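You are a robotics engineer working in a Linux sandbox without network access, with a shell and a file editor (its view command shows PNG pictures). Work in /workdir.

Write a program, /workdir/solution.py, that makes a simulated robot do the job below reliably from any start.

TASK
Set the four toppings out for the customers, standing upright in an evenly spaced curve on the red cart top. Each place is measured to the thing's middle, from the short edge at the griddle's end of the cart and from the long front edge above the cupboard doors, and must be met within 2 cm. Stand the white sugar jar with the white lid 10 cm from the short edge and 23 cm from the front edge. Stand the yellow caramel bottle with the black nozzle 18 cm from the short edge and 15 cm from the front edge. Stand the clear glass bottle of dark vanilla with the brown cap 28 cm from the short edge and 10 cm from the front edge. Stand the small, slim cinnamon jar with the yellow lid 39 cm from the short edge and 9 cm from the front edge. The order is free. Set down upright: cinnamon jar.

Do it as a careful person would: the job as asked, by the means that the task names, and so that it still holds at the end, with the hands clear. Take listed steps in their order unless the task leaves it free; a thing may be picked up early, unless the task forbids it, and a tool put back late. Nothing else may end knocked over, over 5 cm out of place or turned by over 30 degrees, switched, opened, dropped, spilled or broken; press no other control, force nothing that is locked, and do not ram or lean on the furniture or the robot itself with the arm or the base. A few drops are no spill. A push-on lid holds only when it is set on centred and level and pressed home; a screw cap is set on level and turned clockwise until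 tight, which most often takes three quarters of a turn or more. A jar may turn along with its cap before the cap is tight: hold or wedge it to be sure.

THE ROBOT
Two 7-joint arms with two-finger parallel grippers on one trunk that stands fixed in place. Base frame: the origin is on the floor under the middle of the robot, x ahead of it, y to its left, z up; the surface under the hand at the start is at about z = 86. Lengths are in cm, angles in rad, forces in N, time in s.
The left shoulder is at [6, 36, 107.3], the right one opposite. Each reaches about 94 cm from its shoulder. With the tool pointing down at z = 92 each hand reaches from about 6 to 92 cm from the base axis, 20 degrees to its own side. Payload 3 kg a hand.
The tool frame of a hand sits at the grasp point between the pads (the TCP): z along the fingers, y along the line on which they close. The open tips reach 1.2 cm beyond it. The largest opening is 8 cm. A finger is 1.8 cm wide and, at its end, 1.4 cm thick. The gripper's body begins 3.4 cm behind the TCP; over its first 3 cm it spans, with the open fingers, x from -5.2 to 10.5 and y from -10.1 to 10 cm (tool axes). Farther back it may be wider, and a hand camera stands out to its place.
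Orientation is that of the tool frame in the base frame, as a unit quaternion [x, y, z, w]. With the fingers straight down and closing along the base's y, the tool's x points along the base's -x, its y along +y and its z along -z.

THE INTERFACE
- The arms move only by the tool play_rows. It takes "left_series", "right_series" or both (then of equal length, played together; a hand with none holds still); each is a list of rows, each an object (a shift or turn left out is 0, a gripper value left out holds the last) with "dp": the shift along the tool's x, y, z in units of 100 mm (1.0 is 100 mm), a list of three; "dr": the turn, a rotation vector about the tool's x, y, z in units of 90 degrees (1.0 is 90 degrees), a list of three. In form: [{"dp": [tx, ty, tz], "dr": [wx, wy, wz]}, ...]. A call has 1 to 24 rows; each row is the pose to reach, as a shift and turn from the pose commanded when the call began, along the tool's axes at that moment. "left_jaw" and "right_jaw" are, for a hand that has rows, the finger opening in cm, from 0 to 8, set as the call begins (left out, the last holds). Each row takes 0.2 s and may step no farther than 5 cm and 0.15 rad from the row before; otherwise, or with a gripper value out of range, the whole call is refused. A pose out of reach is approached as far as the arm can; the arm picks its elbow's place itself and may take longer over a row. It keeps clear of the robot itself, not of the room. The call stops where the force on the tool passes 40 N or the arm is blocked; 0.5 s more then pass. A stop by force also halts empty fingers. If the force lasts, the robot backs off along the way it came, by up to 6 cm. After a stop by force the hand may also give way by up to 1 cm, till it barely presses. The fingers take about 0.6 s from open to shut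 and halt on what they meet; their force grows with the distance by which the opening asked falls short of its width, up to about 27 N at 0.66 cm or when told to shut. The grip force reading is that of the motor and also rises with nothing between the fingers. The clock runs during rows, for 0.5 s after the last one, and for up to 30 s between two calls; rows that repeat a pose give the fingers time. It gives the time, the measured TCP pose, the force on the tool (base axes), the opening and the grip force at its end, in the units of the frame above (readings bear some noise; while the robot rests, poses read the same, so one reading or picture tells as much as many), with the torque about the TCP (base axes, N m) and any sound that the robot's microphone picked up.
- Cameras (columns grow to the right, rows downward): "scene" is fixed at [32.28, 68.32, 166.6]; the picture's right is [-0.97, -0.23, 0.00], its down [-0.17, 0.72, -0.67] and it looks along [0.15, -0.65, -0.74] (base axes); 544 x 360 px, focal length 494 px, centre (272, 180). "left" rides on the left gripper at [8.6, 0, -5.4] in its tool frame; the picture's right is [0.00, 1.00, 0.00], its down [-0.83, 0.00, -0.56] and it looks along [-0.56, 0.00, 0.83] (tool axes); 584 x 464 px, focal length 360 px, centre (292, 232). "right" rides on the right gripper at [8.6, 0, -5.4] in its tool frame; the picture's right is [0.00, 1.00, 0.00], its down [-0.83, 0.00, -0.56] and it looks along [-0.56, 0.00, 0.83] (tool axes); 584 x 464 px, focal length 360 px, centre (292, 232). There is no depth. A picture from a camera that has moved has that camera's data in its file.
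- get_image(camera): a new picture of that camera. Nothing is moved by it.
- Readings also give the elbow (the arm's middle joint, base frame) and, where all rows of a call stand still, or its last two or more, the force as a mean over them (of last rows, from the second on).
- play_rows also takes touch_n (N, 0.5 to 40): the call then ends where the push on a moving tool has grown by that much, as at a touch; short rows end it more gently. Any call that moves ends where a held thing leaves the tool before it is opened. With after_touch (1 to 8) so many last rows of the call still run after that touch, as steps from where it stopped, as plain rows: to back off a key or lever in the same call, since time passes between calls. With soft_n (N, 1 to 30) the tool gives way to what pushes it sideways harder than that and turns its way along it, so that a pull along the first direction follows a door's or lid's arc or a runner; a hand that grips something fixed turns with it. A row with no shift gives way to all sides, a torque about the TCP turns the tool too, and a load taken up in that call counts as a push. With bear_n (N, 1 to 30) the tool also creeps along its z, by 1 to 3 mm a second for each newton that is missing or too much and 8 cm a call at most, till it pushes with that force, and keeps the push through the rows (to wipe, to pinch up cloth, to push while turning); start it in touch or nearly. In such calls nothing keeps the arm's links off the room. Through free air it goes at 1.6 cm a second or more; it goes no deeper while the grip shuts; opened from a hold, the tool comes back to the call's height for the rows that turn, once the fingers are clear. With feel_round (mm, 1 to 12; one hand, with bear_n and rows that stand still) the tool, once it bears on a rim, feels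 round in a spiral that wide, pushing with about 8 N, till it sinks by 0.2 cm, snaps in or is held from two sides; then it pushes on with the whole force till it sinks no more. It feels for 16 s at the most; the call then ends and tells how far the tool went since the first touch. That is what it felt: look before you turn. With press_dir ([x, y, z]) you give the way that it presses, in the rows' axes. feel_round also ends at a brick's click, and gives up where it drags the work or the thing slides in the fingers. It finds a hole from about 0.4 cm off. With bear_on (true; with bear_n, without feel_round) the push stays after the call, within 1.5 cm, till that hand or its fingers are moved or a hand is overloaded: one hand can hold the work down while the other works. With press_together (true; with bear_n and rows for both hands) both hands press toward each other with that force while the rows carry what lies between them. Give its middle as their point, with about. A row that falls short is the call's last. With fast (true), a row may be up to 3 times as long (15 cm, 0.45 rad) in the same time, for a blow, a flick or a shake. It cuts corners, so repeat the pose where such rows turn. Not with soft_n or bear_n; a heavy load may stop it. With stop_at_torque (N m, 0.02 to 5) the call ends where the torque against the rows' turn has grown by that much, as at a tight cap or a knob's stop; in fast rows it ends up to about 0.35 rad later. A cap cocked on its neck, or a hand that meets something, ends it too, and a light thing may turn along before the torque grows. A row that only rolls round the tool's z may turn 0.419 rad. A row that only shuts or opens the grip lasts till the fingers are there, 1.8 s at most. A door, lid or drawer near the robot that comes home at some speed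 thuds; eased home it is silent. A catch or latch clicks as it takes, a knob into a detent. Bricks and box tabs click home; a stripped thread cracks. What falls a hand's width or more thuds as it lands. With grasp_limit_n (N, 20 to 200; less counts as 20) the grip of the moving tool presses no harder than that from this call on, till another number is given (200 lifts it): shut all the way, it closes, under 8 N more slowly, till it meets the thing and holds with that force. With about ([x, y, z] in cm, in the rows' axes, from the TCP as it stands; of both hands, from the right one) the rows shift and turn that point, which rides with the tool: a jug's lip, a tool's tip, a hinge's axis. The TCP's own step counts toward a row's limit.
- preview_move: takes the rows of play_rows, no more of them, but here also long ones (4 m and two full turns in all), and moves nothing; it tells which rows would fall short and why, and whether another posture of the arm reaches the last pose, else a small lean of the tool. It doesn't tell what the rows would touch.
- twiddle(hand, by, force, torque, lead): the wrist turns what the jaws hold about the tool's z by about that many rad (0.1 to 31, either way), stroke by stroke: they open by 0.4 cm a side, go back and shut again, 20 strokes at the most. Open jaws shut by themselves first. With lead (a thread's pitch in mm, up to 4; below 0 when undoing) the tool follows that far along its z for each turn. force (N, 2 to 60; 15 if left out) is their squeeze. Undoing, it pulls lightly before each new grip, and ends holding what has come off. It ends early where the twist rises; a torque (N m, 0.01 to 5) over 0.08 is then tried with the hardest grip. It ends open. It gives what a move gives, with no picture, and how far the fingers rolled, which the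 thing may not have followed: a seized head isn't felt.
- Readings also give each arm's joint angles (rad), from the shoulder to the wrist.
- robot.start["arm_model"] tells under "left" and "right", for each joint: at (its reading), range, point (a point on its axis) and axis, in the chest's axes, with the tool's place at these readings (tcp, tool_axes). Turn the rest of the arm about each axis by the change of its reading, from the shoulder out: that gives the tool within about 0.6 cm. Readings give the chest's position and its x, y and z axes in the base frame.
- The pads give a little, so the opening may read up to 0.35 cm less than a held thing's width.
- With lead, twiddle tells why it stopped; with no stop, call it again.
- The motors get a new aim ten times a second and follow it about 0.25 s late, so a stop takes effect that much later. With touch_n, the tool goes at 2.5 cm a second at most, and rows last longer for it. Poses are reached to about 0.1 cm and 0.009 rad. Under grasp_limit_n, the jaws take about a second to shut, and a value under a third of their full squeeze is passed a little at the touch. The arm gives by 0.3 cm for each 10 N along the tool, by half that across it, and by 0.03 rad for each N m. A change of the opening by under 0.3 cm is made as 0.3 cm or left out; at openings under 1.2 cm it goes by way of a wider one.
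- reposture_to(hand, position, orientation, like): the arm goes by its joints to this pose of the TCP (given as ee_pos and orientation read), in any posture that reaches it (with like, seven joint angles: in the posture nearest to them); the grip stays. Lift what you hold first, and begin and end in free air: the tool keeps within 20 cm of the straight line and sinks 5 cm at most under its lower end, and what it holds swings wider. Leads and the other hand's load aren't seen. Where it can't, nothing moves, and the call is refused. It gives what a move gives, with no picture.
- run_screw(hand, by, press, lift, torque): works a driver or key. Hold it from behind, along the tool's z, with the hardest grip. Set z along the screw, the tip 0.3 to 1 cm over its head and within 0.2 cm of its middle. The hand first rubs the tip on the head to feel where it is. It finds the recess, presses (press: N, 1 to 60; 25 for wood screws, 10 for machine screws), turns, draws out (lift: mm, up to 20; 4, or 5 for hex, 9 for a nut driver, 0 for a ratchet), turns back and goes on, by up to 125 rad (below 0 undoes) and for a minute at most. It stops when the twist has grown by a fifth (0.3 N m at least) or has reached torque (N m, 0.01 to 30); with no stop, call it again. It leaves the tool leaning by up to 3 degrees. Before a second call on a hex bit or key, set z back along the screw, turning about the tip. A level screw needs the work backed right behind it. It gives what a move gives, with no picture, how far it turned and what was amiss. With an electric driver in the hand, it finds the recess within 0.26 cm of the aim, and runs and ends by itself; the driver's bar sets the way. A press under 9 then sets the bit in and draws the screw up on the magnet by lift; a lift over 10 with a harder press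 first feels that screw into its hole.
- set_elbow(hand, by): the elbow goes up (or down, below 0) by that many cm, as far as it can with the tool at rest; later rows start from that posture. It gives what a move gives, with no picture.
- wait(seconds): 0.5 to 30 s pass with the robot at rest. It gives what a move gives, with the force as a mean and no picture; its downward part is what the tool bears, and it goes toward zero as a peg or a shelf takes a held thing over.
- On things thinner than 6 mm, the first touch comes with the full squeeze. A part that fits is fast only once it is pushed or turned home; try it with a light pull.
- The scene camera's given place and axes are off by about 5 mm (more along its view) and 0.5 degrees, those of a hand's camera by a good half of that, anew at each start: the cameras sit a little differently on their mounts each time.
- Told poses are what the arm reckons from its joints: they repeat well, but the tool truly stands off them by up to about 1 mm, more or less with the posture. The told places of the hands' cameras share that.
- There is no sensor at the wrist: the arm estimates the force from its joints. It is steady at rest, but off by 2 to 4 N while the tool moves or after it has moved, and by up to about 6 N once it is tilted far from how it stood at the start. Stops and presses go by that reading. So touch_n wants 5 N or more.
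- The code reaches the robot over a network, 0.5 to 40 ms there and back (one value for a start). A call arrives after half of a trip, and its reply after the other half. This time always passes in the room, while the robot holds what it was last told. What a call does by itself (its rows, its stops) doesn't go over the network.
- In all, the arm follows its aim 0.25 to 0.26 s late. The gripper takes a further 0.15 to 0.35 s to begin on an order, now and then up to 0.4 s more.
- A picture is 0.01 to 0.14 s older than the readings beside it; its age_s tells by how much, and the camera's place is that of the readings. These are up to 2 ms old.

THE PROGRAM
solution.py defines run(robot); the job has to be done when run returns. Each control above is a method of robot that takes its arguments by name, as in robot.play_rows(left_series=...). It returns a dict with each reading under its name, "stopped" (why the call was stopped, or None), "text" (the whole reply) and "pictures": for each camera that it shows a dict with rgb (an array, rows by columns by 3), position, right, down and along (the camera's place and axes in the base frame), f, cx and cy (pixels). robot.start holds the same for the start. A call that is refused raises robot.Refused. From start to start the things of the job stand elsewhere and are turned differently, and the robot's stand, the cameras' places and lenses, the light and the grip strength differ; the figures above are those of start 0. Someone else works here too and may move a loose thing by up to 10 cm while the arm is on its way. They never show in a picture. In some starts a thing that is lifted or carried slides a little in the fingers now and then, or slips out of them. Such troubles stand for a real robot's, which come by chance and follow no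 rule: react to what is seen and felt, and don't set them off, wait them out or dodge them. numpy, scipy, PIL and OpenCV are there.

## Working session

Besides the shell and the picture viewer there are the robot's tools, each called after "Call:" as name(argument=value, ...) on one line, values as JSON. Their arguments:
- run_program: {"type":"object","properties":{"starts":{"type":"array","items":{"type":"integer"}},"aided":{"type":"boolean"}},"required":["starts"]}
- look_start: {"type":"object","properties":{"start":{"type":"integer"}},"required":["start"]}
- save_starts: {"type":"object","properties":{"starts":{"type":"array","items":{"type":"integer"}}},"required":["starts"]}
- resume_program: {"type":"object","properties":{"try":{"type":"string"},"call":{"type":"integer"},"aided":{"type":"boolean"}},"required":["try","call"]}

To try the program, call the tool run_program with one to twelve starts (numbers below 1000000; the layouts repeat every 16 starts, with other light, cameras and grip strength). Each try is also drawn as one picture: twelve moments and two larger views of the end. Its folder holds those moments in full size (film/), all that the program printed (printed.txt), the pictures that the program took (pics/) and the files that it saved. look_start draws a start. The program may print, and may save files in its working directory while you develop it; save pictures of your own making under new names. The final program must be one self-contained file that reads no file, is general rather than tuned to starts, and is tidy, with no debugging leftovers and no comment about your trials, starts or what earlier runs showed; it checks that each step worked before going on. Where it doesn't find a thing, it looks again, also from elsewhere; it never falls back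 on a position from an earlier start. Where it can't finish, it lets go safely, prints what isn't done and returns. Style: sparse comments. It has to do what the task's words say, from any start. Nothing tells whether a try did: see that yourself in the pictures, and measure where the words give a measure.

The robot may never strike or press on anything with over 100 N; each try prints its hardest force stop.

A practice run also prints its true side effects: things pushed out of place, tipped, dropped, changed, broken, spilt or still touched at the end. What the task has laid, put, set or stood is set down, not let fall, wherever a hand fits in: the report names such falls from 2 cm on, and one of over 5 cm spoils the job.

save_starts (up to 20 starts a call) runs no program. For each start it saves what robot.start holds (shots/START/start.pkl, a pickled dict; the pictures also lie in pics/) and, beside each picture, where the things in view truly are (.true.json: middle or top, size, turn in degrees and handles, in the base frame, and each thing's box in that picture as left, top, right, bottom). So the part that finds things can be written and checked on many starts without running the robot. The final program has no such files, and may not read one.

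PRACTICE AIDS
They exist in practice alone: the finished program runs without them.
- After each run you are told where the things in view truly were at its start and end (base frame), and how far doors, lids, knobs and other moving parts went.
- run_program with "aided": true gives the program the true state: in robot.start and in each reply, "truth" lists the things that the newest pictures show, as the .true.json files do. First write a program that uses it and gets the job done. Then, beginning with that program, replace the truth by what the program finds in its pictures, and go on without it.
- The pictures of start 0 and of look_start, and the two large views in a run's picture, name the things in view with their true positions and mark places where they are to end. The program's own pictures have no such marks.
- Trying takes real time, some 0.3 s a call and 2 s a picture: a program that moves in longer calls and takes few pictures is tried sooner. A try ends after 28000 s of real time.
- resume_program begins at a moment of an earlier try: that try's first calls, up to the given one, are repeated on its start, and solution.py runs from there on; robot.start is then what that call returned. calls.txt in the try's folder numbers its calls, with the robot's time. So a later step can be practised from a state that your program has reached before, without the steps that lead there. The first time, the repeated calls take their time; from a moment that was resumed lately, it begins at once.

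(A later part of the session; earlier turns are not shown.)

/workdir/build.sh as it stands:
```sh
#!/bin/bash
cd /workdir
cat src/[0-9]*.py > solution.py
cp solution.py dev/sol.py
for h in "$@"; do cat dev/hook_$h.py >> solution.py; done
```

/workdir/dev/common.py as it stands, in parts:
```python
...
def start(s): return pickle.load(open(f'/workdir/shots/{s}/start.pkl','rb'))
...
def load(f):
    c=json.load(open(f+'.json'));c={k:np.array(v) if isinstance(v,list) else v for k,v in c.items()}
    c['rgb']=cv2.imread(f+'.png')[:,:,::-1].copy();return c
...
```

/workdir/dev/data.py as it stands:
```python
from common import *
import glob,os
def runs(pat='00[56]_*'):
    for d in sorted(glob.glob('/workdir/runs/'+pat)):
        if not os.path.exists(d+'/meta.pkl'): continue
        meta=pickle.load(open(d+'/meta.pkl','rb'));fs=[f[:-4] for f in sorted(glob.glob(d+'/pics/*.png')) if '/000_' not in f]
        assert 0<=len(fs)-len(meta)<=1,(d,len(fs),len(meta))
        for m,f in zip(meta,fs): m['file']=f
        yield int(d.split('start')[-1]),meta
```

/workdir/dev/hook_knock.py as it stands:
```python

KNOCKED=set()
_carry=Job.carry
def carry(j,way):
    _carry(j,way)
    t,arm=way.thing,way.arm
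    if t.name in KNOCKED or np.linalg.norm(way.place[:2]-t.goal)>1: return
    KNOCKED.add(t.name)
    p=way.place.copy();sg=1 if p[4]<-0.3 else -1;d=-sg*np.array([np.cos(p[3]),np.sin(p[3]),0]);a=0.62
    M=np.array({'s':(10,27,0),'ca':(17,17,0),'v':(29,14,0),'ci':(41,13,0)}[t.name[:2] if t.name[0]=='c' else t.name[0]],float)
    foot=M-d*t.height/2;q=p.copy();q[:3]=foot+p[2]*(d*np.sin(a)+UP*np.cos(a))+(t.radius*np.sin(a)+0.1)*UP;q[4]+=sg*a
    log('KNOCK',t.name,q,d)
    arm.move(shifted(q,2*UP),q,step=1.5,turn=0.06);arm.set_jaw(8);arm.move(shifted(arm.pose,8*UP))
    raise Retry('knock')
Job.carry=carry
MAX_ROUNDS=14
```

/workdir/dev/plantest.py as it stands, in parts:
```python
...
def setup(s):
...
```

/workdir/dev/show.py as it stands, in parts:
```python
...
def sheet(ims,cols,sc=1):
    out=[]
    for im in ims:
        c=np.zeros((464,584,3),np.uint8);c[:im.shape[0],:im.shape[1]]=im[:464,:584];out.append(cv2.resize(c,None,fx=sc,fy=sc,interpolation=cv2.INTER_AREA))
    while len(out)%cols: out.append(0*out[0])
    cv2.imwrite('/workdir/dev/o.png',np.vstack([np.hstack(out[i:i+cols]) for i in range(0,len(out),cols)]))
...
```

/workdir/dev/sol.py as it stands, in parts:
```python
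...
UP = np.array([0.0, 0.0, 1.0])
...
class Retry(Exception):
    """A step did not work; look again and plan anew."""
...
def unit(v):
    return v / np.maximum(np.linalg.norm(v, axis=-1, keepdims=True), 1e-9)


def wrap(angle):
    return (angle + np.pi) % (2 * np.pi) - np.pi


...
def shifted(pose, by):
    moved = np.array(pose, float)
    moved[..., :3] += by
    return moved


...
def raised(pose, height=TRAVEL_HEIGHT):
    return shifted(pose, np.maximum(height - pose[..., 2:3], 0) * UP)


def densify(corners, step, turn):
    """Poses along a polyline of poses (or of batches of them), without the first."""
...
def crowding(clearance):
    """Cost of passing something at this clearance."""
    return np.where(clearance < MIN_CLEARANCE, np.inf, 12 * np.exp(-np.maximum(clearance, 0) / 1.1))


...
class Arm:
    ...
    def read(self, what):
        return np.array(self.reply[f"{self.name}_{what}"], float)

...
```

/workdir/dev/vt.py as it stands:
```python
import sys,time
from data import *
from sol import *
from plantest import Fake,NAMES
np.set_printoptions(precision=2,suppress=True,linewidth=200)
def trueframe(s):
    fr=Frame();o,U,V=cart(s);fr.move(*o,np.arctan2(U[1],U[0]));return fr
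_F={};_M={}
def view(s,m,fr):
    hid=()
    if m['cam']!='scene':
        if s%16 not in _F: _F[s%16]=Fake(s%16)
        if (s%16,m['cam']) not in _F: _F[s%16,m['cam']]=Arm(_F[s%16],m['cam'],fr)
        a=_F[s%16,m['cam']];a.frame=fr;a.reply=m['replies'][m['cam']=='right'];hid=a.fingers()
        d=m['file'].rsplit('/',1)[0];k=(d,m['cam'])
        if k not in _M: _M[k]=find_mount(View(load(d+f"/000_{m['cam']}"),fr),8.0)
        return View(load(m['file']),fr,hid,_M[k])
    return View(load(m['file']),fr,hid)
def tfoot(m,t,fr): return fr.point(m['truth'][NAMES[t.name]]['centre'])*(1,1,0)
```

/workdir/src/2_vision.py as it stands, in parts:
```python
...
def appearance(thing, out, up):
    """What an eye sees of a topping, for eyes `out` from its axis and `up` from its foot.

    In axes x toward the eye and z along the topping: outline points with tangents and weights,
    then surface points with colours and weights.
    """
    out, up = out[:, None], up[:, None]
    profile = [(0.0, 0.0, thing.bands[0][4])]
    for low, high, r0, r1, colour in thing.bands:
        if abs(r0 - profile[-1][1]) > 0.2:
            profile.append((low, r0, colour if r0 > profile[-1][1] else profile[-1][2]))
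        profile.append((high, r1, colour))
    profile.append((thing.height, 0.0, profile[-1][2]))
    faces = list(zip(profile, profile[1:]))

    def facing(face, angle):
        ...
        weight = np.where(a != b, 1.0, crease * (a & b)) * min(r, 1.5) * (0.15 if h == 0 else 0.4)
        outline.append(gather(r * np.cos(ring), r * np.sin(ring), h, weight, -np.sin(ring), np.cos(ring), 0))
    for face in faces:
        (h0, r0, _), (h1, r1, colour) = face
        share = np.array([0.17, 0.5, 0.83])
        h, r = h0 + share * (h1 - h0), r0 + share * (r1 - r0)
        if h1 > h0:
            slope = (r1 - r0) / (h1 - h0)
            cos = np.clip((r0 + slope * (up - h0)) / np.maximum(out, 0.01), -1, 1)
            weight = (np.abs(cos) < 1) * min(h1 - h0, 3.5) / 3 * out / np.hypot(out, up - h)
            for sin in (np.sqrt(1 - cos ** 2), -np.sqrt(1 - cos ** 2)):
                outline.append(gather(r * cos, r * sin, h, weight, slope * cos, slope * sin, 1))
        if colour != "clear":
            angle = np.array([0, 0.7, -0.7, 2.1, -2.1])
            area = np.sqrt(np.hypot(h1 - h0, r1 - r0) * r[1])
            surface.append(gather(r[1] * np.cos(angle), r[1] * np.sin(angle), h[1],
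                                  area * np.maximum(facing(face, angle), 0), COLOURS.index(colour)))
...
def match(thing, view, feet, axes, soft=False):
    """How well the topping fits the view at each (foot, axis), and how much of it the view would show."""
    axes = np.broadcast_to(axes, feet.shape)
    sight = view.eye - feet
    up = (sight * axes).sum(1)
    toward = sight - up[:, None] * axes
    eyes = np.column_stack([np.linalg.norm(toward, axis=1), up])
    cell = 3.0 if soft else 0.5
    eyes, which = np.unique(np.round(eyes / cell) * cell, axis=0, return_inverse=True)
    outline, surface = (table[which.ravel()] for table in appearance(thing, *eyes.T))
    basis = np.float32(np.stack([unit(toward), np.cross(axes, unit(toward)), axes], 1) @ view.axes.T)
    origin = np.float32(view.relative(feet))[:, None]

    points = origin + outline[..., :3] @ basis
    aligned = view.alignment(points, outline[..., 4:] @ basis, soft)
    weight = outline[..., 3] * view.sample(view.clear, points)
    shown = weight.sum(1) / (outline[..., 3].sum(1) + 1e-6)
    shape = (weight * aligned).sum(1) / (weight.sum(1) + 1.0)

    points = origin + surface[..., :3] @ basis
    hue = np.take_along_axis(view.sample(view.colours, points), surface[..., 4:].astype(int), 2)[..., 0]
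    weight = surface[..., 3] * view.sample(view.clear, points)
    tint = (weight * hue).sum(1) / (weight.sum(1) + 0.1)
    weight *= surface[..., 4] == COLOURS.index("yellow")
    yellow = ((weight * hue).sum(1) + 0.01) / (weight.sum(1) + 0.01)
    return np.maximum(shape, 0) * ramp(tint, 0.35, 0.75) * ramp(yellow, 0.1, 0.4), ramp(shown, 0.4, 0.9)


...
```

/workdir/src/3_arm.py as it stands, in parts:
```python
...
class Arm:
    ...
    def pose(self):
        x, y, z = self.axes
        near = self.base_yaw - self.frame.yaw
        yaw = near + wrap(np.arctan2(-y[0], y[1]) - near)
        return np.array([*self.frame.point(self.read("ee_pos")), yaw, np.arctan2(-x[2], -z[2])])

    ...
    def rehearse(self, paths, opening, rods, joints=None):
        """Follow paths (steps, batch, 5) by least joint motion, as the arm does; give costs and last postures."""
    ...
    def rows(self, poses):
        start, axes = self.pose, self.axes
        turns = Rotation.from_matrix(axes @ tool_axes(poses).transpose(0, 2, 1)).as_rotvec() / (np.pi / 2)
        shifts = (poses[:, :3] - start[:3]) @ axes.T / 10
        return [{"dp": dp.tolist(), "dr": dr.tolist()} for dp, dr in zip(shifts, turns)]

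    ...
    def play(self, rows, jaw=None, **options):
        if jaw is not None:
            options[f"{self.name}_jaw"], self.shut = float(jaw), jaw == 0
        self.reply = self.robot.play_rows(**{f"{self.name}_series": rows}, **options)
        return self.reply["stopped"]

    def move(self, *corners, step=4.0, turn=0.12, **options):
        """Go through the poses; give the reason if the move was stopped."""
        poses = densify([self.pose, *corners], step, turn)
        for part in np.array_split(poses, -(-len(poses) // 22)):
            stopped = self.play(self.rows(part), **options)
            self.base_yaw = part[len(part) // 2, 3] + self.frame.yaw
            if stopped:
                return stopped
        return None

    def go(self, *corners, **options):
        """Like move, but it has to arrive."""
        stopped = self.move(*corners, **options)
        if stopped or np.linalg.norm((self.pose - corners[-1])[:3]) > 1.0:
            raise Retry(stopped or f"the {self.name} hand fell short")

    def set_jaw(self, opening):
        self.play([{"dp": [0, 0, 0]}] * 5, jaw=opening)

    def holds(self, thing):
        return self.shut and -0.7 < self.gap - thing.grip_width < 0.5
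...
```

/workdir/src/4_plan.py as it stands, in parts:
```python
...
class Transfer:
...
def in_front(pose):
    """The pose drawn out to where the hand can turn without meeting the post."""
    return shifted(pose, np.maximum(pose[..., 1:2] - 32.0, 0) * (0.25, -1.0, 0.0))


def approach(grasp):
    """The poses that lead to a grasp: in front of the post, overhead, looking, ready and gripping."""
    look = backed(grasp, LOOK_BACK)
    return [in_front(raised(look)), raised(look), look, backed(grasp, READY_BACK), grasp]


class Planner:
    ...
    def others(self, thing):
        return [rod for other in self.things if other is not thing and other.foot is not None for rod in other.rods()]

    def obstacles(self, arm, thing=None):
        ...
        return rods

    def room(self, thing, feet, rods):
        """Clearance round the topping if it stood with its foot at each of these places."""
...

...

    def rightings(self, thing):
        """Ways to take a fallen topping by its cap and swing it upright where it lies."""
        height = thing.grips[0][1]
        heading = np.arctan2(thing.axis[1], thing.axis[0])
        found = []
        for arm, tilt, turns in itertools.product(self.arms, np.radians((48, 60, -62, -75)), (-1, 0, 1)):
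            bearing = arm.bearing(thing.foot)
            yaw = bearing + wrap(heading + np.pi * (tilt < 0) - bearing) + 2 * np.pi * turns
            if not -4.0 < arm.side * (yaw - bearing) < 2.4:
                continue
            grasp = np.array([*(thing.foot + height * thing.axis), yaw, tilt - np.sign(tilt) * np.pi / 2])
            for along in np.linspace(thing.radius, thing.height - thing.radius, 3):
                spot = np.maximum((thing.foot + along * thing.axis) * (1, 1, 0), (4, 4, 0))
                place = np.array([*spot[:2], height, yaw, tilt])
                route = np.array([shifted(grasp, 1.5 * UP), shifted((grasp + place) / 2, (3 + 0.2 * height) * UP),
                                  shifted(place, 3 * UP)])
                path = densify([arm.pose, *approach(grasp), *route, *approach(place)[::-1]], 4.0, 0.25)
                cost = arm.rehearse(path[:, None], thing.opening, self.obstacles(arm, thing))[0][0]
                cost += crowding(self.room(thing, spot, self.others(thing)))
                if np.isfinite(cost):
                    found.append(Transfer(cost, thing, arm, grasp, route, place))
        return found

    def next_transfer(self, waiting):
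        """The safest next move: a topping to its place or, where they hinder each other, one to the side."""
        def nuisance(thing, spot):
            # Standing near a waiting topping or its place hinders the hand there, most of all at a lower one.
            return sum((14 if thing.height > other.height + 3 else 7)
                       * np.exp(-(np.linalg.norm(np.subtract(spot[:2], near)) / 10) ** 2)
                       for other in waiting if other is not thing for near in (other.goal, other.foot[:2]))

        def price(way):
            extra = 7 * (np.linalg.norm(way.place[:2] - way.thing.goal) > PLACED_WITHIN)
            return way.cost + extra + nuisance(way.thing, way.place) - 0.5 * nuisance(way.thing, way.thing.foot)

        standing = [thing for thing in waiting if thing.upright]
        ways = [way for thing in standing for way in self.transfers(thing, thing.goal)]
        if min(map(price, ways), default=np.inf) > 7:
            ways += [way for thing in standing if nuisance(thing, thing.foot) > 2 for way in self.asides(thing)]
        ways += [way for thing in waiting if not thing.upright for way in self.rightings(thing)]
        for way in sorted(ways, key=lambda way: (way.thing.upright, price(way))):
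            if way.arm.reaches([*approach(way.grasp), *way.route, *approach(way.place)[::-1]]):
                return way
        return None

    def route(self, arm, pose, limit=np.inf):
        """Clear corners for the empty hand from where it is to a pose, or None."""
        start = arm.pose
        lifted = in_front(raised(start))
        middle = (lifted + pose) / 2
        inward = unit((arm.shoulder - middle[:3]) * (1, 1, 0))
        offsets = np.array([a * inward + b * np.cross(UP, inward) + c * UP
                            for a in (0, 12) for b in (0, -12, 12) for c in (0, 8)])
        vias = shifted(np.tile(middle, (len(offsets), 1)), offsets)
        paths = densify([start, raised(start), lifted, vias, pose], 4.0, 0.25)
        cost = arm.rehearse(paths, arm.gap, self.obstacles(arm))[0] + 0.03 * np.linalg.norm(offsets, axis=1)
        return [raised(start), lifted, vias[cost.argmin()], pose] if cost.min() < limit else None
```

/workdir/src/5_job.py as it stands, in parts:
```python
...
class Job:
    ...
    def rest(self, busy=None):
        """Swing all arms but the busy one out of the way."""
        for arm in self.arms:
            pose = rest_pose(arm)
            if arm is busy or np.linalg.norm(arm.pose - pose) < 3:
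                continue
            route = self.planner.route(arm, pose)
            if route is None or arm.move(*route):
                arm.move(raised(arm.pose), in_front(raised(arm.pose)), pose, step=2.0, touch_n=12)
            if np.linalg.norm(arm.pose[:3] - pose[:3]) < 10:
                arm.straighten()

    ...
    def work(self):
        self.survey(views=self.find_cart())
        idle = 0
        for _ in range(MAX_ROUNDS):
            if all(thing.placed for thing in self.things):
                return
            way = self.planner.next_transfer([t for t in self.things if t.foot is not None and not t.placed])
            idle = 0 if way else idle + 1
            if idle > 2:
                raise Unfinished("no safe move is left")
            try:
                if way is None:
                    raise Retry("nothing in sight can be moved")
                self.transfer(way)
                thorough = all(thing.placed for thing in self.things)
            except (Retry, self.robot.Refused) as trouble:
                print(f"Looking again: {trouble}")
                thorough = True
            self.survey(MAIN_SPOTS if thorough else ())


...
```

```bash
cd /workdir && python3 - <<'E'
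p='src/2_vision.py';s=open(p).read()
s=s.replace("    out, up = out[:, None], up[:, None]\n","    out, up = np.maximum(out, 0.01)[:, None], up[:, None]\n")
s=s.replace("(up - h0)) / np.maximum(out, 0.01), -1, 1)","(up - h0)) / out, -1, 1)")
s=s.replace("""    basis = np.float32(np.stack([unit""","""    if not (outline.size and surface.size):
        return np.zeros((2, len(feet)))
    basis = np.float32(np.stack([unit""")
open(p,'w').write(s)
E
./build.sh log knock; grep -v "  mv" runs/011_start75/log.txt | cut -c1-220; cd dev; cat > v8.py <<'E'
from show import *
pat=sys.argv[1];idx=[int(x) for x in sys.argv[2].split(',')]
for s,meta in runs(pat):
    print(' '.join(f"{i}:{m['tag'][:8]}" for i,m in enumerate(meta)))
    sheet([load(meta[i]['file'])['rgb'][:,:,::-1] for i in idx],3,float(sys.argv[3]))
E
python3 v8.py 011_start75 13,14,16,18,20,22 0.8
```

```text
 look_at (18.0, 16.0) [array([14.13, 10.88, 42.43])]
 look_at (46.0, 14.0) [array([48.67,  8.44, 42.1 ])]
 look_at (12.0, 42.0) [array([ 5.36, 22.66, 42.43])]
frame [29.73 27.23 86.  ] -89.97 views 5 [array([ 0.38, -0.06, -0.46]), array([-0.16,  0.04,  0.02])]
 seen 7 {'fallen': True} sug 0.49 e0.1 car 0.62 e0.1 van 0.64 e0.2 cin 0.81 e0.2 2s
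PLAN cinnamon jar left 2.5 [21.52 25.03  9.2   1.54  0.26] [39.    9.    9.2   0.6   0.26] [37.25 10.6  12.2   0.69  0.26]
 seen 2 {'margin': 1.25, 'fallen': False} sug - car 0.43 e0.1 van 0.64 e0.3 cin 0.62 e0.1 1s
 confirm cin 0.70 [21.45 25.  ] e0.11
 confirm cin 0.62 [21.42 25.08] e0.14
 seen 2 {'margin': 1.25, 'fallen': False} sug - car - van 0.63 e0.3 cin - 1s
KNOCK cinnamon jar [41.14 13.1   8.87  0.6  -0.36] [0.83 0.56 0.  ]
    TRUE cinnamon jar [21.35 24.96  5.  ] -> [42.34 13.85  2.2 ] tilt 90
 look_at (18.0, 16.0) [array([ 6.13, -0.76, 42.35])]
 look_at (46.0, 14.0) [array([48.7 ,  8.37, 42.05])]
 look_at (12.0, 42.0) [array([ 5.37, 22.62, 42.43])]
 seen 5 {'fallen': True} sug 0.49 e0.1 car 0.57 e0.1 van 0.63 e0.2 cin 0.47 LYING e0.4 3s
PLAN caramel bottle left 2.9 [ 8.05 30.73 11.9   2.58 -0.79] [18.   15.   11.9   2.27 -0.79] [17.   16.57 14.9   2.31 -0.79]
 seen 2 {'margin': 1.25, 'fallen': False} sug - car 0.46 e0.2 van 0.56 e0.2 cin - 1s
 confirm car 0.46 [ 8.06 30.79] e0.17
 confirm car 0.67 [ 8.   30.79] e0.13
 seen 2 {'margin': 1.25, 'fallen': False} sug - car 0.28 e0.1 van 0.52 e0.3 cin - 1s
KNOCK caramel bottle [16.07 18.09 11.21  2.27 -0.17] [ 0.65 -0.76 -0.  ]
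    TRUE caramel sauce bottle [ 8.05 30.87  6.1 ] -> [16.25 17.86  2.4 ] tilt 90
 look_at (18.0, 16.0) [array([14.02, 10.95, 42.52])]
 look_at (46.0, 14.0) [array([48.76,  8.44, 42.05])]
 look_at (12.0, 42.0) [array([ 5.33, 22.56, 42.33])]
 seen 5 {'fallen': True} sug 0.48 e0.1 car 0.51 LYING e2.2 van 0.60 e0.2 cin 0.48 LYING e0.4 5s
PLAN caramel bottle left 4.2 [20.06 13.59  2.45 -0.86 -0.73] [17.73 16.27 11.9  -0.86  0.84] [18.89 14.93 12.56 -0.86  0.05]
 seen 2 {'margin': 1.25, 'fallen': False} sug - car 0.52 LYING e2.1 van 0.54 e0.3 cin - 1s
 confirm car 0.41 [12.2  22.62] e2.11
 confirm car 0.36 [12.   22.37] e2.16
0:first 1:first 2:spot 3:spot 4:spot 5:survey 6:survey 7:pick cin 8:pick cin 9:pick cin 10:pick cin 11:pick cin 12:pick cin 13:spot 14:spot 15:spot 16:spot 17:spot 18:pick car 19:pick car 20:pick car 21:pick car 22:pick car 23:pick car 24:spot 25:spot 26:spot 27:spot 28:spot 29:pick car 30:pick car 31:pick car 32:pick car 33:pick car 34:pick car
```

View /workdir/dev/o.png

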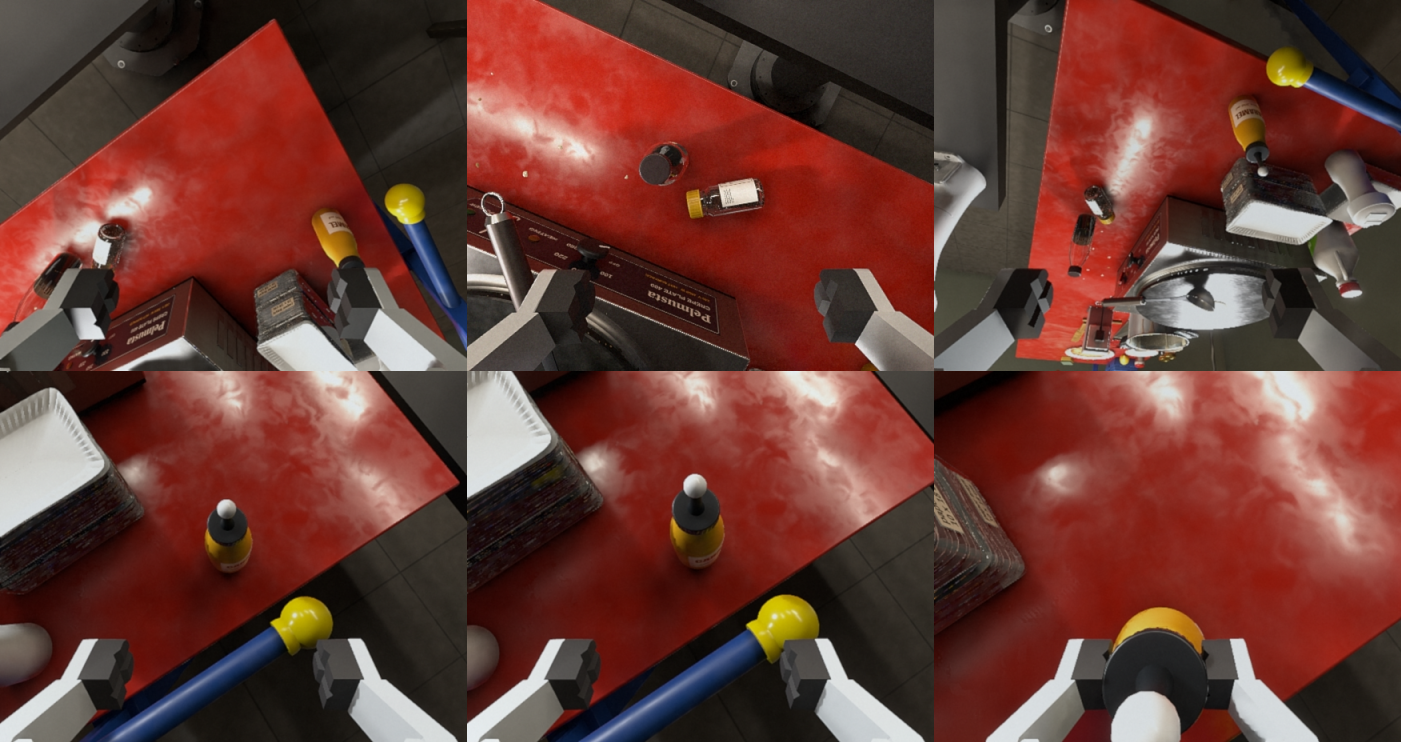

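Call:
run_program(starts=[71,75], aided=true)

```text
start 71: the program ran to its end; ended at 60 s after 35 calls; force stops 0; side effects: cinnamon tipped; picture: runs/012_start71/film.png
truly, at the start (base frame, cm): vanilla bottle middle [82.4, -29.0, 93.7], turned 41.0 degrees; caramel sauce bottle middle [56.1, 22.0, 92.1], turned 17.0 degrees; sugar jar middle [77.8, 37.6, 92.8], turned 66.0 degrees; cinnamon jar middle [62.4, 1.3, 91.0], turned -71.0 degrees; black nozzle cap middle [56.1, 22.0, 100.2], turned 17.0 degrees; paper tray middle [77.8, 21.7, 98.1], turned -41.0 degrees; paper tray middle [77.8, 21.7, 97.9], turned -41.0 degrees; paper tray middle [77.8, 21.7, 97.7], turned -41.0 degrees; paper tray middle [77.8, 21.7, 97.5], turned -41.0 degrees; paper tray middle [77.8, 21.7, 97.3], turned -41.0 degrees; paper tray middle [77.8, 21.7, 97.1], turned -41.0 degrees; paper tray pack middle [77.8, 21.7, 94.0], turned -41.0 degrees; lid middle [62.4, 1.3, 95.4], turned -71.0 degrees; white sugar lid middle [77.8, 37.6, 99.4], turned 66.0 degrees; paper tray pack middle [77.8, 21.7, 88.7], turned -41.0 degrees; paper napkin middle [89.0, 41.5, 91.7], its own corners [[80.4, 41.6, 91.7], [88.8, 32.9, 91.7], [97.5, 41.3, 91.7], [89.1, 50.0, 91.7]], 100% lying open
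truly, at the end (base frame, cm): vanilla bottle middle [82.4, -29.0, 93.7], turned 41.0 degrees; cart front strip top [118.8, -66.4, 86.0], turned -45.0 degrees; caramel sauce bottle middle [56.1, 22.0, 92.1], turned 17.0 degrees; sugar jar middle [77.8, 37.6, 92.8], turned 66.0 degrees; cinnamon jar middle [69.5, -14.0, 88.2], turned -57.0 degrees; lid middle [73.2, -11.5, 88.2], turned -57.0 degrees; brown vanilla cap middle [82.4, -29.0, 100.9], turned 41.0 degrees; thermostat dial middle [87.8, -16.0, 93.3], turned to 0.0 degrees (shut 0.0, open 240.0); ladle middle [90.7, -11.0, 104.6], turned -95.0 degrees; griddle power switch middle [96.5, -23.7, 93.4], turned to -14.0 degrees (shut -14.0, open 14.0); black nozzle cap middle [56.1, 22.0, 100.2], turned 17.0 degrees; paper tray middle [77.8, 21.7, 98.1], turned -41.0 degrees; paper tray middle [77.8, 21.7, 97.9], turned -41.0 degrees; paper tray middle [77.8, 21.7, 97.7], turned -41.0 degrees; paper tray middle [77.8, 21.7, 97.5], turned -41.0 degrees; paper tray middle [77.8, 21.7, 97.3], turned -41.0 degrees
truly, parts that move: thermostat dial turns from 0 (shut) to 240 (open) degrees: 0 at the start, 0 to 0 on the way, 0 at the end; griddle power switch turns from -14 (shut) to 14 (open) degrees: -14 at the start, -14 to -14 on the way, -14 at the end
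Looking again: knock
Stopping: row 1 steps farther than a row can; nothing moved
NOT DONE: the sugar jar stands 10.8 cm from the short edge and 57.1 cm from the front edge
NOT DONE: the caramel bottle stands 6.4 cm from the short edge and 30.7 cm from the front edge
NOT DONE: the vanilla bottle stands 61.3 cm from the short edge and 13.0 cm from the front edge
NOT DONE: the cinnamon jar stands 25.6 cm from the short edge and 20.4 cm from the front edge

start 75: the program ran to its end; ended at 487 s after 286 calls; force stops 0; side effects: vanilla bottle tipped; cinnamon tipped; vanilla bottle was dropped, not set down; picture: runs/012_start75/film.png
truly, at the start (base frame, cm): vanilla bottle middle [41.9, -24.4, 93.7], turned 0.0 degrees; caramel sauce bottle middle [60.4, 19.3, 92.1], turned -156.0 degrees; sugar jar middle [86.6, 16.5, 92.8], turned 21.0 degrees; cinnamon jar middle [54.7, 5.9, 91.0], turned 21.0 degrees; ladle middle [61.3, -27.0, 104.6], turned -140.0 degrees; black nozzle cap middle [60.4, 19.3, 100.2], turned -156.0 degrees; thermostat dial middle [55.7, -28.5, 93.3], turned to 0.0 degrees (shut 0.0, open 240.0); brown vanilla cap middle [41.9, -24.4, 100.9], turned 0.0 degrees; lid middle [54.7, 5.9, 95.4], turned 21.0 degrees; crepe griddle middle [78.6, -28.5, 94.2], turned -90.0 degrees; griddle power switch middle [56.4, -40.0, 93.4], turned to -14.0 degrees (shut -14.0, open 14.0); paper tray middle [75.4, 5.3, 98.1], turned -86.0 degrees; paper tray middle [75.4, 5.3, 97.9], turned -86.0 degrees; paper tray middle [75.4, 5.3, 97.7], turned -86.0 degrees; paper tray middle [75.4, 5.3, 97.5], turned -86.0 degrees; paper tray middle [75.4, 5.3, 97.3], turned -86.0 degrees
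truly, at the end (base frame, cm): vanilla bottle middle [47.1, -3.0, 88.4], turned 125.0 degrees; cart front strip top [42.0, -86.0, 86.0], turned -90.0 degrees; caramel sauce bottle middle [44.6, 9.4, 92.1], turned -173.0 degrees; sugar jar middle [52.8, 17.1, 92.8], turned 162.0 degrees; cinnamon jar middle [43.7, -15.0, 88.2], turned 34.0 degrees; ladle middle [61.3, -27.0, 104.6], turned -140.0 degrees; white sugar lid middle [52.8, 17.1, 99.4], turned 162.0 degrees; black nozzle cap middle [44.6, 9.4, 100.2], turned -173.0 degrees; thermostat dial middle [55.7, -28.5, 93.3], turned to 0.0 degrees (shut 0.0, open 240.0); griddle power switch middle [56.4, -40.0, 93.4], turned to -14.0 degrees (shut -14.0, open 14.0); lid middle [46.2, -18.7, 88.2], turned 34.0 degrees
truly, parts that move: thermostat dial turns from 0 (shut) to 240 (open) degrees: 0 at the start, 0 to 0 on the way, 0 at the end; griddle power switch turns from -14 (shut) to 14 (open) degrees: -14 at the start, -14 to -14 on the way, -14 at the end
Looking again: knock
Looking again: knock
Looking again: knock
Looking again: stopped in row 1 (right hand): the held thing left the tool; the commanded pose is now the measured one
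Looking again: knock
Looking again: nothing in sight can be moved
Looking again: nothing in sight can be moved
Stopping: no safe move is left
Done: the sugar jar stands 10.1 cm from the short edge and 23.1 cm from the front edge
Done: the caramel bottle stands 17.9 cm from the short edge and 15.1 cm from the front edge
NOT DONE: the vanilla bottle lies 34.9 cm from the short edge and 11.1 cm from the front edge
NOT DONE: the cinnamon jar lies 38.1 cm from the short edge and 11.4 cm from the front edge
```

```bash
cd /workdir; for s in 71 75; do grep -E "PLAN|KNOCK|TRUE|\['" runs/012_start$s/log.txt | grep -v "touch_n': 5" | cut -c1-200; echo; done
```

```text
PLAN cinnamon jar right 1.4 [25.63 20.47  9.2   1.37  0.  ] [39.    9.    9.2   1.37  0.  ] [34.99 12.44 12.2   1.37  0.  ]
KNOCK cinnamon jar [41.03 13.17  8.87  1.37 -0.62] [0.2  0.98 0.  ]
  mv r 59.5 12 {'touch_n': 12} [40.94 12.94 16.85] gap 8.0 [-2.4, -2.0, -1.7] ['right hand out of reach, approached as far as the arm can: row 1 (row 1: the arm is stretched; short by 1.7 cm and 0.0 r

PLAN cinnamon jar left 2.5 [21.52 25.05  9.2   1.54  0.26] [39.    9.    9.2   0.6   0.26] [37.25 10.61 12.2   0.69  0.26]
KNOCK cinnamon jar [41.14 13.1   8.87  0.6  -0.36] [0.83 0.56 0.  ]
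    TRUE cinnamon jar [21.42 25.01  5.  ] -> [42.21 13.98  2.2 ] tilt 90
PLAN caramel bottle left 2.9 [ 8.05 30.76 11.9   2.58 -0.79] [18.   15.   11.9   2.27 -0.79] [17.   16.58 14.9   2.3  -0.79]
KNOCK caramel bottle [16.07 18.1  11.21  2.27 -0.17] [ 0.65 -0.76 -0.  ]
  mv l 123.0 5 {'left_jaw': 8.0} [16.14 18.11 11.22] gap 8.01 [1.7, -0.2, 1.2] ['heard: thud']
    TRUE caramel sauce bottle [ 7.93 30.82  6.1 ] -> [16.51 17.71  2.4 ] tilt 90
PLAN caramel bottle left 4.2 [20.19 13.41  2.45 -0.87 -0.73] [17.9  16.13 11.9  -0.87  0.84] [19.04 14.77 12.56 -0.87  0.05]
    TRUE caramel sauce bottle [16.51 17.81  2.4 ] -> [17.81 16.11  6.1 ] tilt 0
PLAN caramel bottle right 1.7 [17.88 16.14 11.9   1.11 -0.79] [18.   15.   11.9   1.12 -0.79] [17.99 15.11 14.9   1.12 -0.79]
    TRUE caramel sauce bottle [17.71 16.21  6.1 ] -> [17.81 14.91  6.1 ] tilt 0
PLAN sugar jar left 6.8 [10.87 56.89 13.7  -1.03 -0.61] [10.   23.   13.7   1.45 -0.61] [10.09 26.39 16.7   1.2  -0.61]
KNOCK sugar jar [ 9.91 26.3  13.2   1.45  0.01] [-0.12 -0.99 -0.  ]
    TRUE sugar jar [10.85 56.92  6.8 ] -> [10.73 36.42  6.8 ] tilt 0
PLAN sugar jar left 2.7 [10.86 36.49 13.   -0.05  0.  ] [10.   23.   13.   -0.12  0.  ] [ 7.44 29.93 16.   -0.09  0.  ]
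    TRUE sugar jar [10.73 36.52  6.8 ] -> [10.12 23.12  6.8 ] tilt 0
PLAN vanilla bottle right 3.5 [51.64 12.4  14.7   1.36 -0.26] [56.    8.   14.7   1.53 -0.26] [55.56  8.44 17.7   1.51 -0.26]
  mv r 340.4 5  [51.87 11.95 17.65] gap 0.0 [-1.1, -0.5, 1.5] ['stopped in row 1 (right hand): the held thing left the tool; the commanded pose is now the measured one']
PLAN vanilla bottle right 3.2 [51.86 11.97 14.7   1.35 -0.26] [56.    8.   14.7   1.53 -0.26] [55.59  8.4  17.7   1.51 -0.26]
    TRUE vanilla bottle [51.5  12.07  7.7 ] -> [56.1   7.87  7.7 ] tilt 0
PLAN vanilla bottle right 3.6 [56.2   8.02 14.7   1.52 -0.26] [28.   10.   14.7   2.11 -0.26] [36.04  3.42 17.7   1.94 -0.26]
KNOCK vanilla bottle [28.67 14.55 13.52  2.11 -0.88] [-0.52  0.86  0.  ]
  mv r 426.0 5 {'right_jaw': 8.0} [28.53 14.66 14.03] gap 8.01 [-4.1, -1.0, 14.4] ['heard: thud']
    TRUE vanilla bottle [56.1   7.87  7.7 ] -> [30.21 17.4   2.4 ] tilt 91
PLAN none
PLAN none
PLAN none
```

```bash
cd /workdir; tail -12 runs/012_start71/log.txt | cut -c1-330; tail -8 runs/012_start71/calls.txt | cut -c1-300; cd dev; python3 -c "
from vt import *
for s,meta in runs('012_start71'):
    r=meta[-1]['replies'][1];print(r['right_joint angles'],r['right_orientation']);print(start(7)['arm_model']['right']['range'])"
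```

```text
 confirm cin 0.62 [25.6  20.36] e0.20
  mv r 44.1 6 {'touch_n': 10} [25.6  20.4   9.15] gap 7.4 [-0.3, -0.6, 1.2] 
  mv r 46.2 5 {'right_jaw': 0.0} [25.61 20.39  9.16] gap 3.8 [-0.1, -0.7, 1.2] 
 seen 2 {'margin': 1.25, 'fallen': False} sug 0.41 e0.0 car 0.46 e0.1 van - cin - 1s
  mv r 48.0 3  [25.64 20.37 12.17] gap 3.8 [1.6, -1.9, -0.7] 
  mv r 51.3 13  [39.01  9.07 12.23] gap 3.8 [0.6, 0.6, -1.4] 
KNOCK cinnamon jar [41.03 13.17  8.87  1.37 -0.62] [0.2  0.98 0.  ]
  mv r 54.4 13  [41.06 13.15  8.87] gap 3.8 [0.6, -1.0, -3.9] 
  mv r 56.3 5 {'right_jaw': 8.0} [41.05 13.16  8.91] gap 8.0 [-0.5, -0.9, -0.9] 
  mv r 58.8 2  [40.95 12.95 16.88] gap 8.0 [-2.6, -2.1, -1.9] 
  mv r 59.5 12 {'touch_n': 12} [40.94 12.94 16.85] gap 8.0 [-2.4, -2.0, -1.7] ['right hand out of reach, approached as far as the arm can: row 1 (row 1: the arm is stretched; short by 1.7 cm and 0.0 rad)']
REFUSED row 1 steps farther than a row can; nothing moved
27 46.3 s get_image
28 46.3 s get_image
29 48.0 s play_rows
30 51.3 s play_rows
31 54.4 s play_rows
32 56.3 s play_rows
33 58.8 s play_rows
34 59.5 s play_rows
[0.026, 0.611, 0.668, 1.66, -0.424, 1.025, 0.248] [-0.287, 0.958, 0.001, -0.001]
[[-2.86234, 2.86234], [-1.72788, 1.72788], [-2.86234, 2.86234], [0.10472, 3.03687], [-2.86234, 2.86234], [-0.57596, 3.12414], [-3.64774, 2.07694]]
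```

View /workdir/runs/012_start71/film.png

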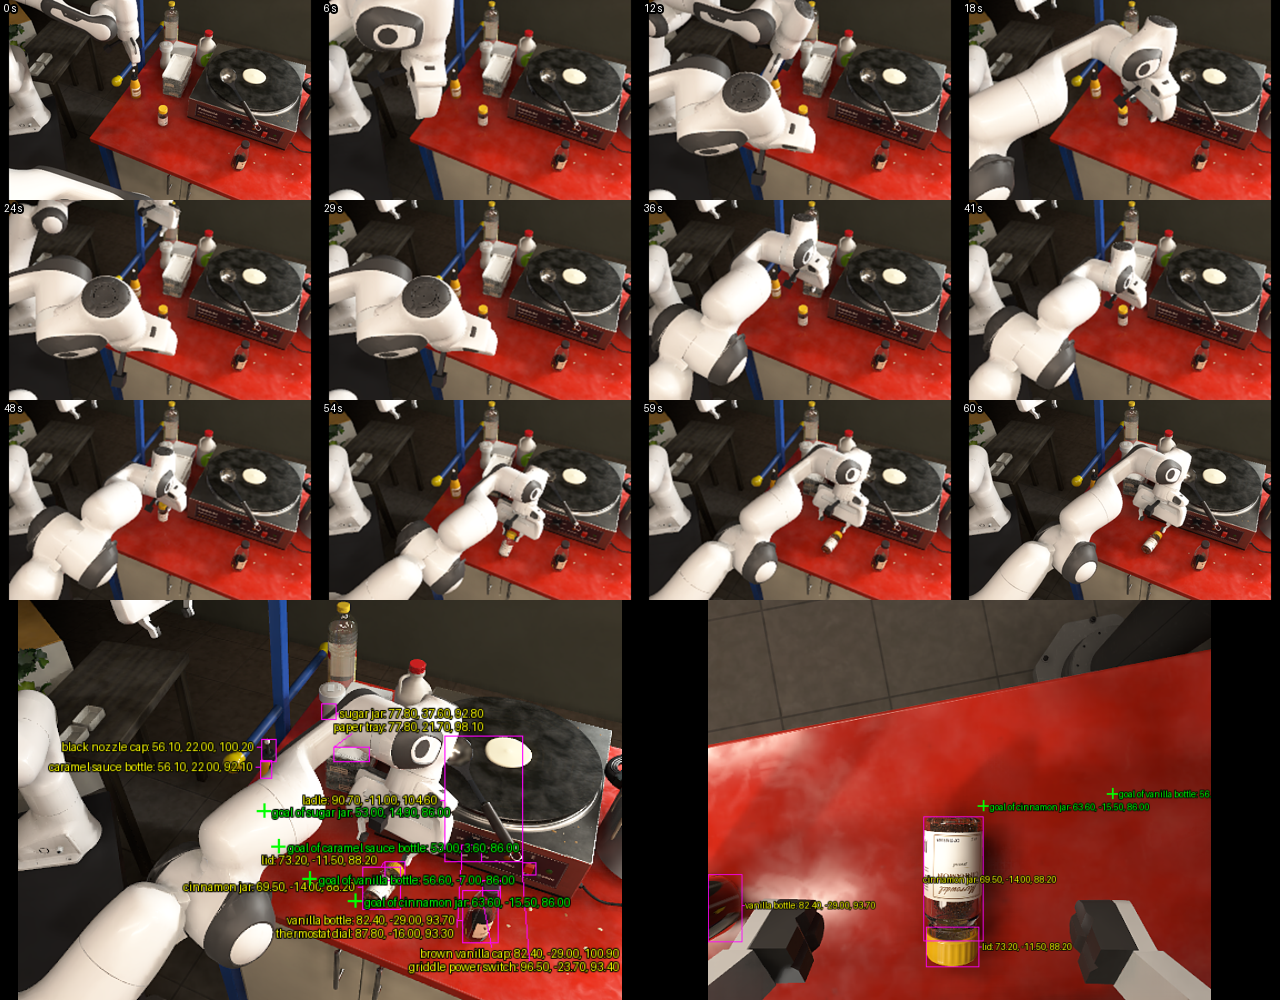

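```bash
cd /workdir && python3 - <<'E'
p='src/3_arm.py';s=open(p).read()
a=s.index("    def move(self, *corners");b=s.index("    def set_jaw")
s=s[:a]+'''    def move(self, *corners, step=4.0, turn=0.12, **options):
        """Go through the poses; give the reason if the hand did not arrive."""
        poses = densify([self.pose, *corners], step, turn)
        for part in np.array_split(poses, -(-len(poses) // 22)):
            try:
                stopped = self.play(self.rows(part), **options)
            except self.robot.Refused as refusal:
                return str(refusal)
            self.base_yaw = part[len(part) // 2, 3] + self.frame.yaw
            if stopped or np.linalg.norm((self.pose - part[-1])[:3]) > 1.0:
                return stopped or f"the {self.name} hand fell short"
        return None

    def go(self, *corners, **options):
        """Like move, but it has to arrive."""
        trouble = self.move(*corners, **options)
        if trouble:
            raise Retry(trouble)

'''+s[b:]
open(p,'w').write(s)
p='src/4_plan.py';s=open(p).read()
a=s.index("    def route(self, arm")
s=s[:a]+'''    def route(self, arm, pose, limit=np.inf):
        """Clear corners for the empty hand from where it is to a pose, or None."""
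        for lifted in (raised(arm.pose), drawn_in(arm)):
            middle = (in_front(lifted) + pose) / 2
            inward = unit((arm.shoulder - middle[:3]) * (1, 1, 0))
            offsets = np.array([a * inward + b * np.cross(UP, inward) + c * UP
                                for a in (0, 12) for b in (0, -12, 12) for c in (0, 8)])
            vias = shifted(np.tile(middle, (len(offsets), 1)), offsets)
            paths = densify([arm.pose, lifted, in_front(lifted), vias, pose], 4.0, 0.25)
            cost = arm.rehearse(paths, arm.gap, self.obstacles(arm))[0] + 0.03 * np.linalg.norm(offsets, axis=1)
            if cost.min() < limit:
                return [lifted, in_front(lifted), vias[cost.argmin()], pose]
        return None


'''
s=s.replace('''def approach(grasp):''','''def drawn_in(arm):
    """The hand's pose raised and nearer to the shoulder, for an arm too stretched to rise straight."""
    return shifted(raised(arm.pose), 8 * unit((arm.shoulder - arm.pose[:3]) * (1, 1, 0)))


def approach(grasp):''')
a=s.index("    def rightings");b=s.index("    def next_transfer")
s=s[:a]+'''    def rightings(self, thing):
        """Ways to take a fallen topping by its cap and swing it upright where it lies."""
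        height = thing.grips[0][1]
        heading = np.arctan2(thing.axis[1], thing.axis[0])
        spots = thing.foot + np.linspace(thing.radius, thing.height - thing.radius, 3)[:, None] * thing.axis
        spots = np.maximum(spots * (1, 1, 0), (4, 4, 0))
        found = []
        for arm, tilt, turns in itertools.product(self.arms, np.radians((48, 60, 75, -62, -75, -88)), (-1, 0, 1)):
            bearing = arm.bearing(thing.foot)
            yaw = bearing + wrap(heading + np.pi * (tilt < 0) - bearing) + 2 * np.pi * turns
            if not -4.0 < arm.side * (yaw - bearing) < 2.4:
                continue
            grasp = np.array([*(thing.foot + height * thing.axis), yaw, tilt - np.sign(tilt) * np.pi / 2])
            places = np.array([(x, y, height, yaw + swing, tilt) for x, y, _ in spots
                               for swing in (0, 0.6, -0.6, 1.2, -1.2)])
            routes = np.stack(np.broadcast_arrays(shifted(grasp, 1.5 * UP),
                                                  shifted((grasp + places) / 2, (3 + 0.2 * height) * UP),
                                                  shifted(places, 3 * UP)))
            paths = densify([arm.pose, *approach(grasp), *routes, *approach(places)[::-1]], 4.0, 0.25)
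            cost = arm.rehearse(paths, thing.opening, self.obstacles(arm, thing))[0] + np.abs(places[:, 3] - yaw)
            cost += crowding(self.room(thing, places[:, :3] * (1, 1, 0), self.others(thing)))
            best = cost.argmin()
            if np.isfinite(cost[best]):
                found.append(Transfer(cost[best], thing, arm, grasp, routes[:, best], places[best]))
        return found

'''+s[b:]
open(p,'w').write(s)
p='src/5_job.py';s=open(p).read()
s=s.replace("arm.move(raised(arm.pose), in_front(raised(arm.pose)), pose, step=2.0, touch_n=12)","arm.move(drawn_in(arm), in_front(drawn_in(arm)), pose, step=2.0, touch_n=12)")
s=s.replace("except (Retry, self.robot.Refused) as trouble:","except Retry as trouble:")
open(p,'w').write(s)
E
./build.sh log knock; cd dev; cat > rmap.py <<'E'
from plantest import *
for s in map(int,sys.argv[1].split(',')):
    arms,things,P=setup(s)
    for t,M in zip(things,[(10,25),(16,20),(38,12),(32,14)]):
        for o in things: o.foot=None
        out=[]
        for h in range(0,360,45):
            t.axis=np.array([np.cos(np.radians(h)),np.sin(np.radians(h)),0]);t.foot=np.r_[M,t.radius]-t.axis*t.height/2
            w=sorted(P.rightings(t),key=lambda w:w.cost)
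            out.append(f'{w[0].arm.name[0]}{w[0].cost:.0f} t{np.degrees(w[0].place[4]):.0f}' if w else '-')
        print(f'{s:3d}',t.name[:3],*[f'{o:>9}' for o in out],flush=True)
E
export OMP_NUM_THREADS=1 OPENBLAS_NUM_THREADS=1; (python3 rmap.py 0,1,3 > a.txt 2>&1 & python3 rmap.py 7,9,11 > b.txt 2>&1; wait); cat a.txt b.txt
```

```text
  0 sug   l9 t-75   l10 t75         -         -         -         -   l6 t-75   l2 t-62
  0 car    l5 t75   r5 t-75    l7 t75   l5 t-75   l6 t-88   l7 t-88    r5 t60    l4 t48
  0 van         -  r10 t-88         -   l5 t-88   l6 t-88    r4 t48    l5 t75         -
  0 cin   r7 t-88   r9 t-88   l7 t-88   l6 t-88   l7 t-88    r6 t48    l6 t60    l6 t60
  1 sug   r8 t-88   r11 t75         -         -         -         -         -  r10 t-88
  1 car    r5 t60   r7 t-75    r9 t75    r6 t60    r5 t48    l7 t60    l9 t75         -
  1 van   r6 t-62         -         -   r5 t-88         -         -         -    r5 t48
  1 cin    r8 t48         -         -   r7 t-88         -         -         -    r8 t48
  3 sug         -         -         -         -         -         -    l2 t48    l3 t48
  3 car   r5 t-75   l5 t-75   l9 t-88   l4 t-75    r5 t75    r5 t48    l4 t48    l5 t60
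  3 van   r4 t-88  r11 t-88         -   l5 t-88    r5 t48    r5 t75   r5 t-75   r5 t-62
  3 cin   r5 t-88   r9 t-88   l7 t-88   l7 t-88    r6 t48    r6 t48   r7 t-62   r6 t-62
  7 sug   r7 t-88         -         -         -         -         -    l2 t48    l3 t48
  7 car   r5 t-75   r4 t-88   l9 t-88   l5 t-75    r5 t75    r5 t48    l4 t48    l5 t60
  7 van   r4 t-88  r10 t-88         -   l5 t-88    r4 t48    r5 t75   r5 t-75   r5 t-62
  7 cin   r5 t-75   r9 t-88   l7 t-88   l7 t-88    r5 t48    r7 t60   r7 t-62   r6 t-62
  9 sug         -         -         -         -         -         -    l2 t48   r3 t-62
  9 car   r5 t-75   l5 t-88   l9 t-88   l5 t-75    r5 t75    l5 t48    l4 t48    l5 t75
  9 van   r4 t-88         -         -         -    r5 t48    r5 t75   r5 t-75   r5 t-62
  9 cin   r5 t-88   r9 t-88         -   l7 t-88    r6 t48    r6 t48   r6 t-62   r6 t-62
 11 sug    l8 t48   l10 t75         -         -         -         -   l4 t-62    l2 t48
 11 car    l4 t60   r5 t-75   r9 t-88   l4 t-75   l5 t-62   l6 t-88    r5 t48    l4 t48
 11 van   r5 t-88   r9 t-88         -   l5 t-88    r5 t75    r4 t48    l4 t48   r6 t-88
 11 cin   r6 t-75   r8 t-88   l7 t-75   l6 t-88   l7 t-62    r6 t48    l6 t60    l6 t48
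```

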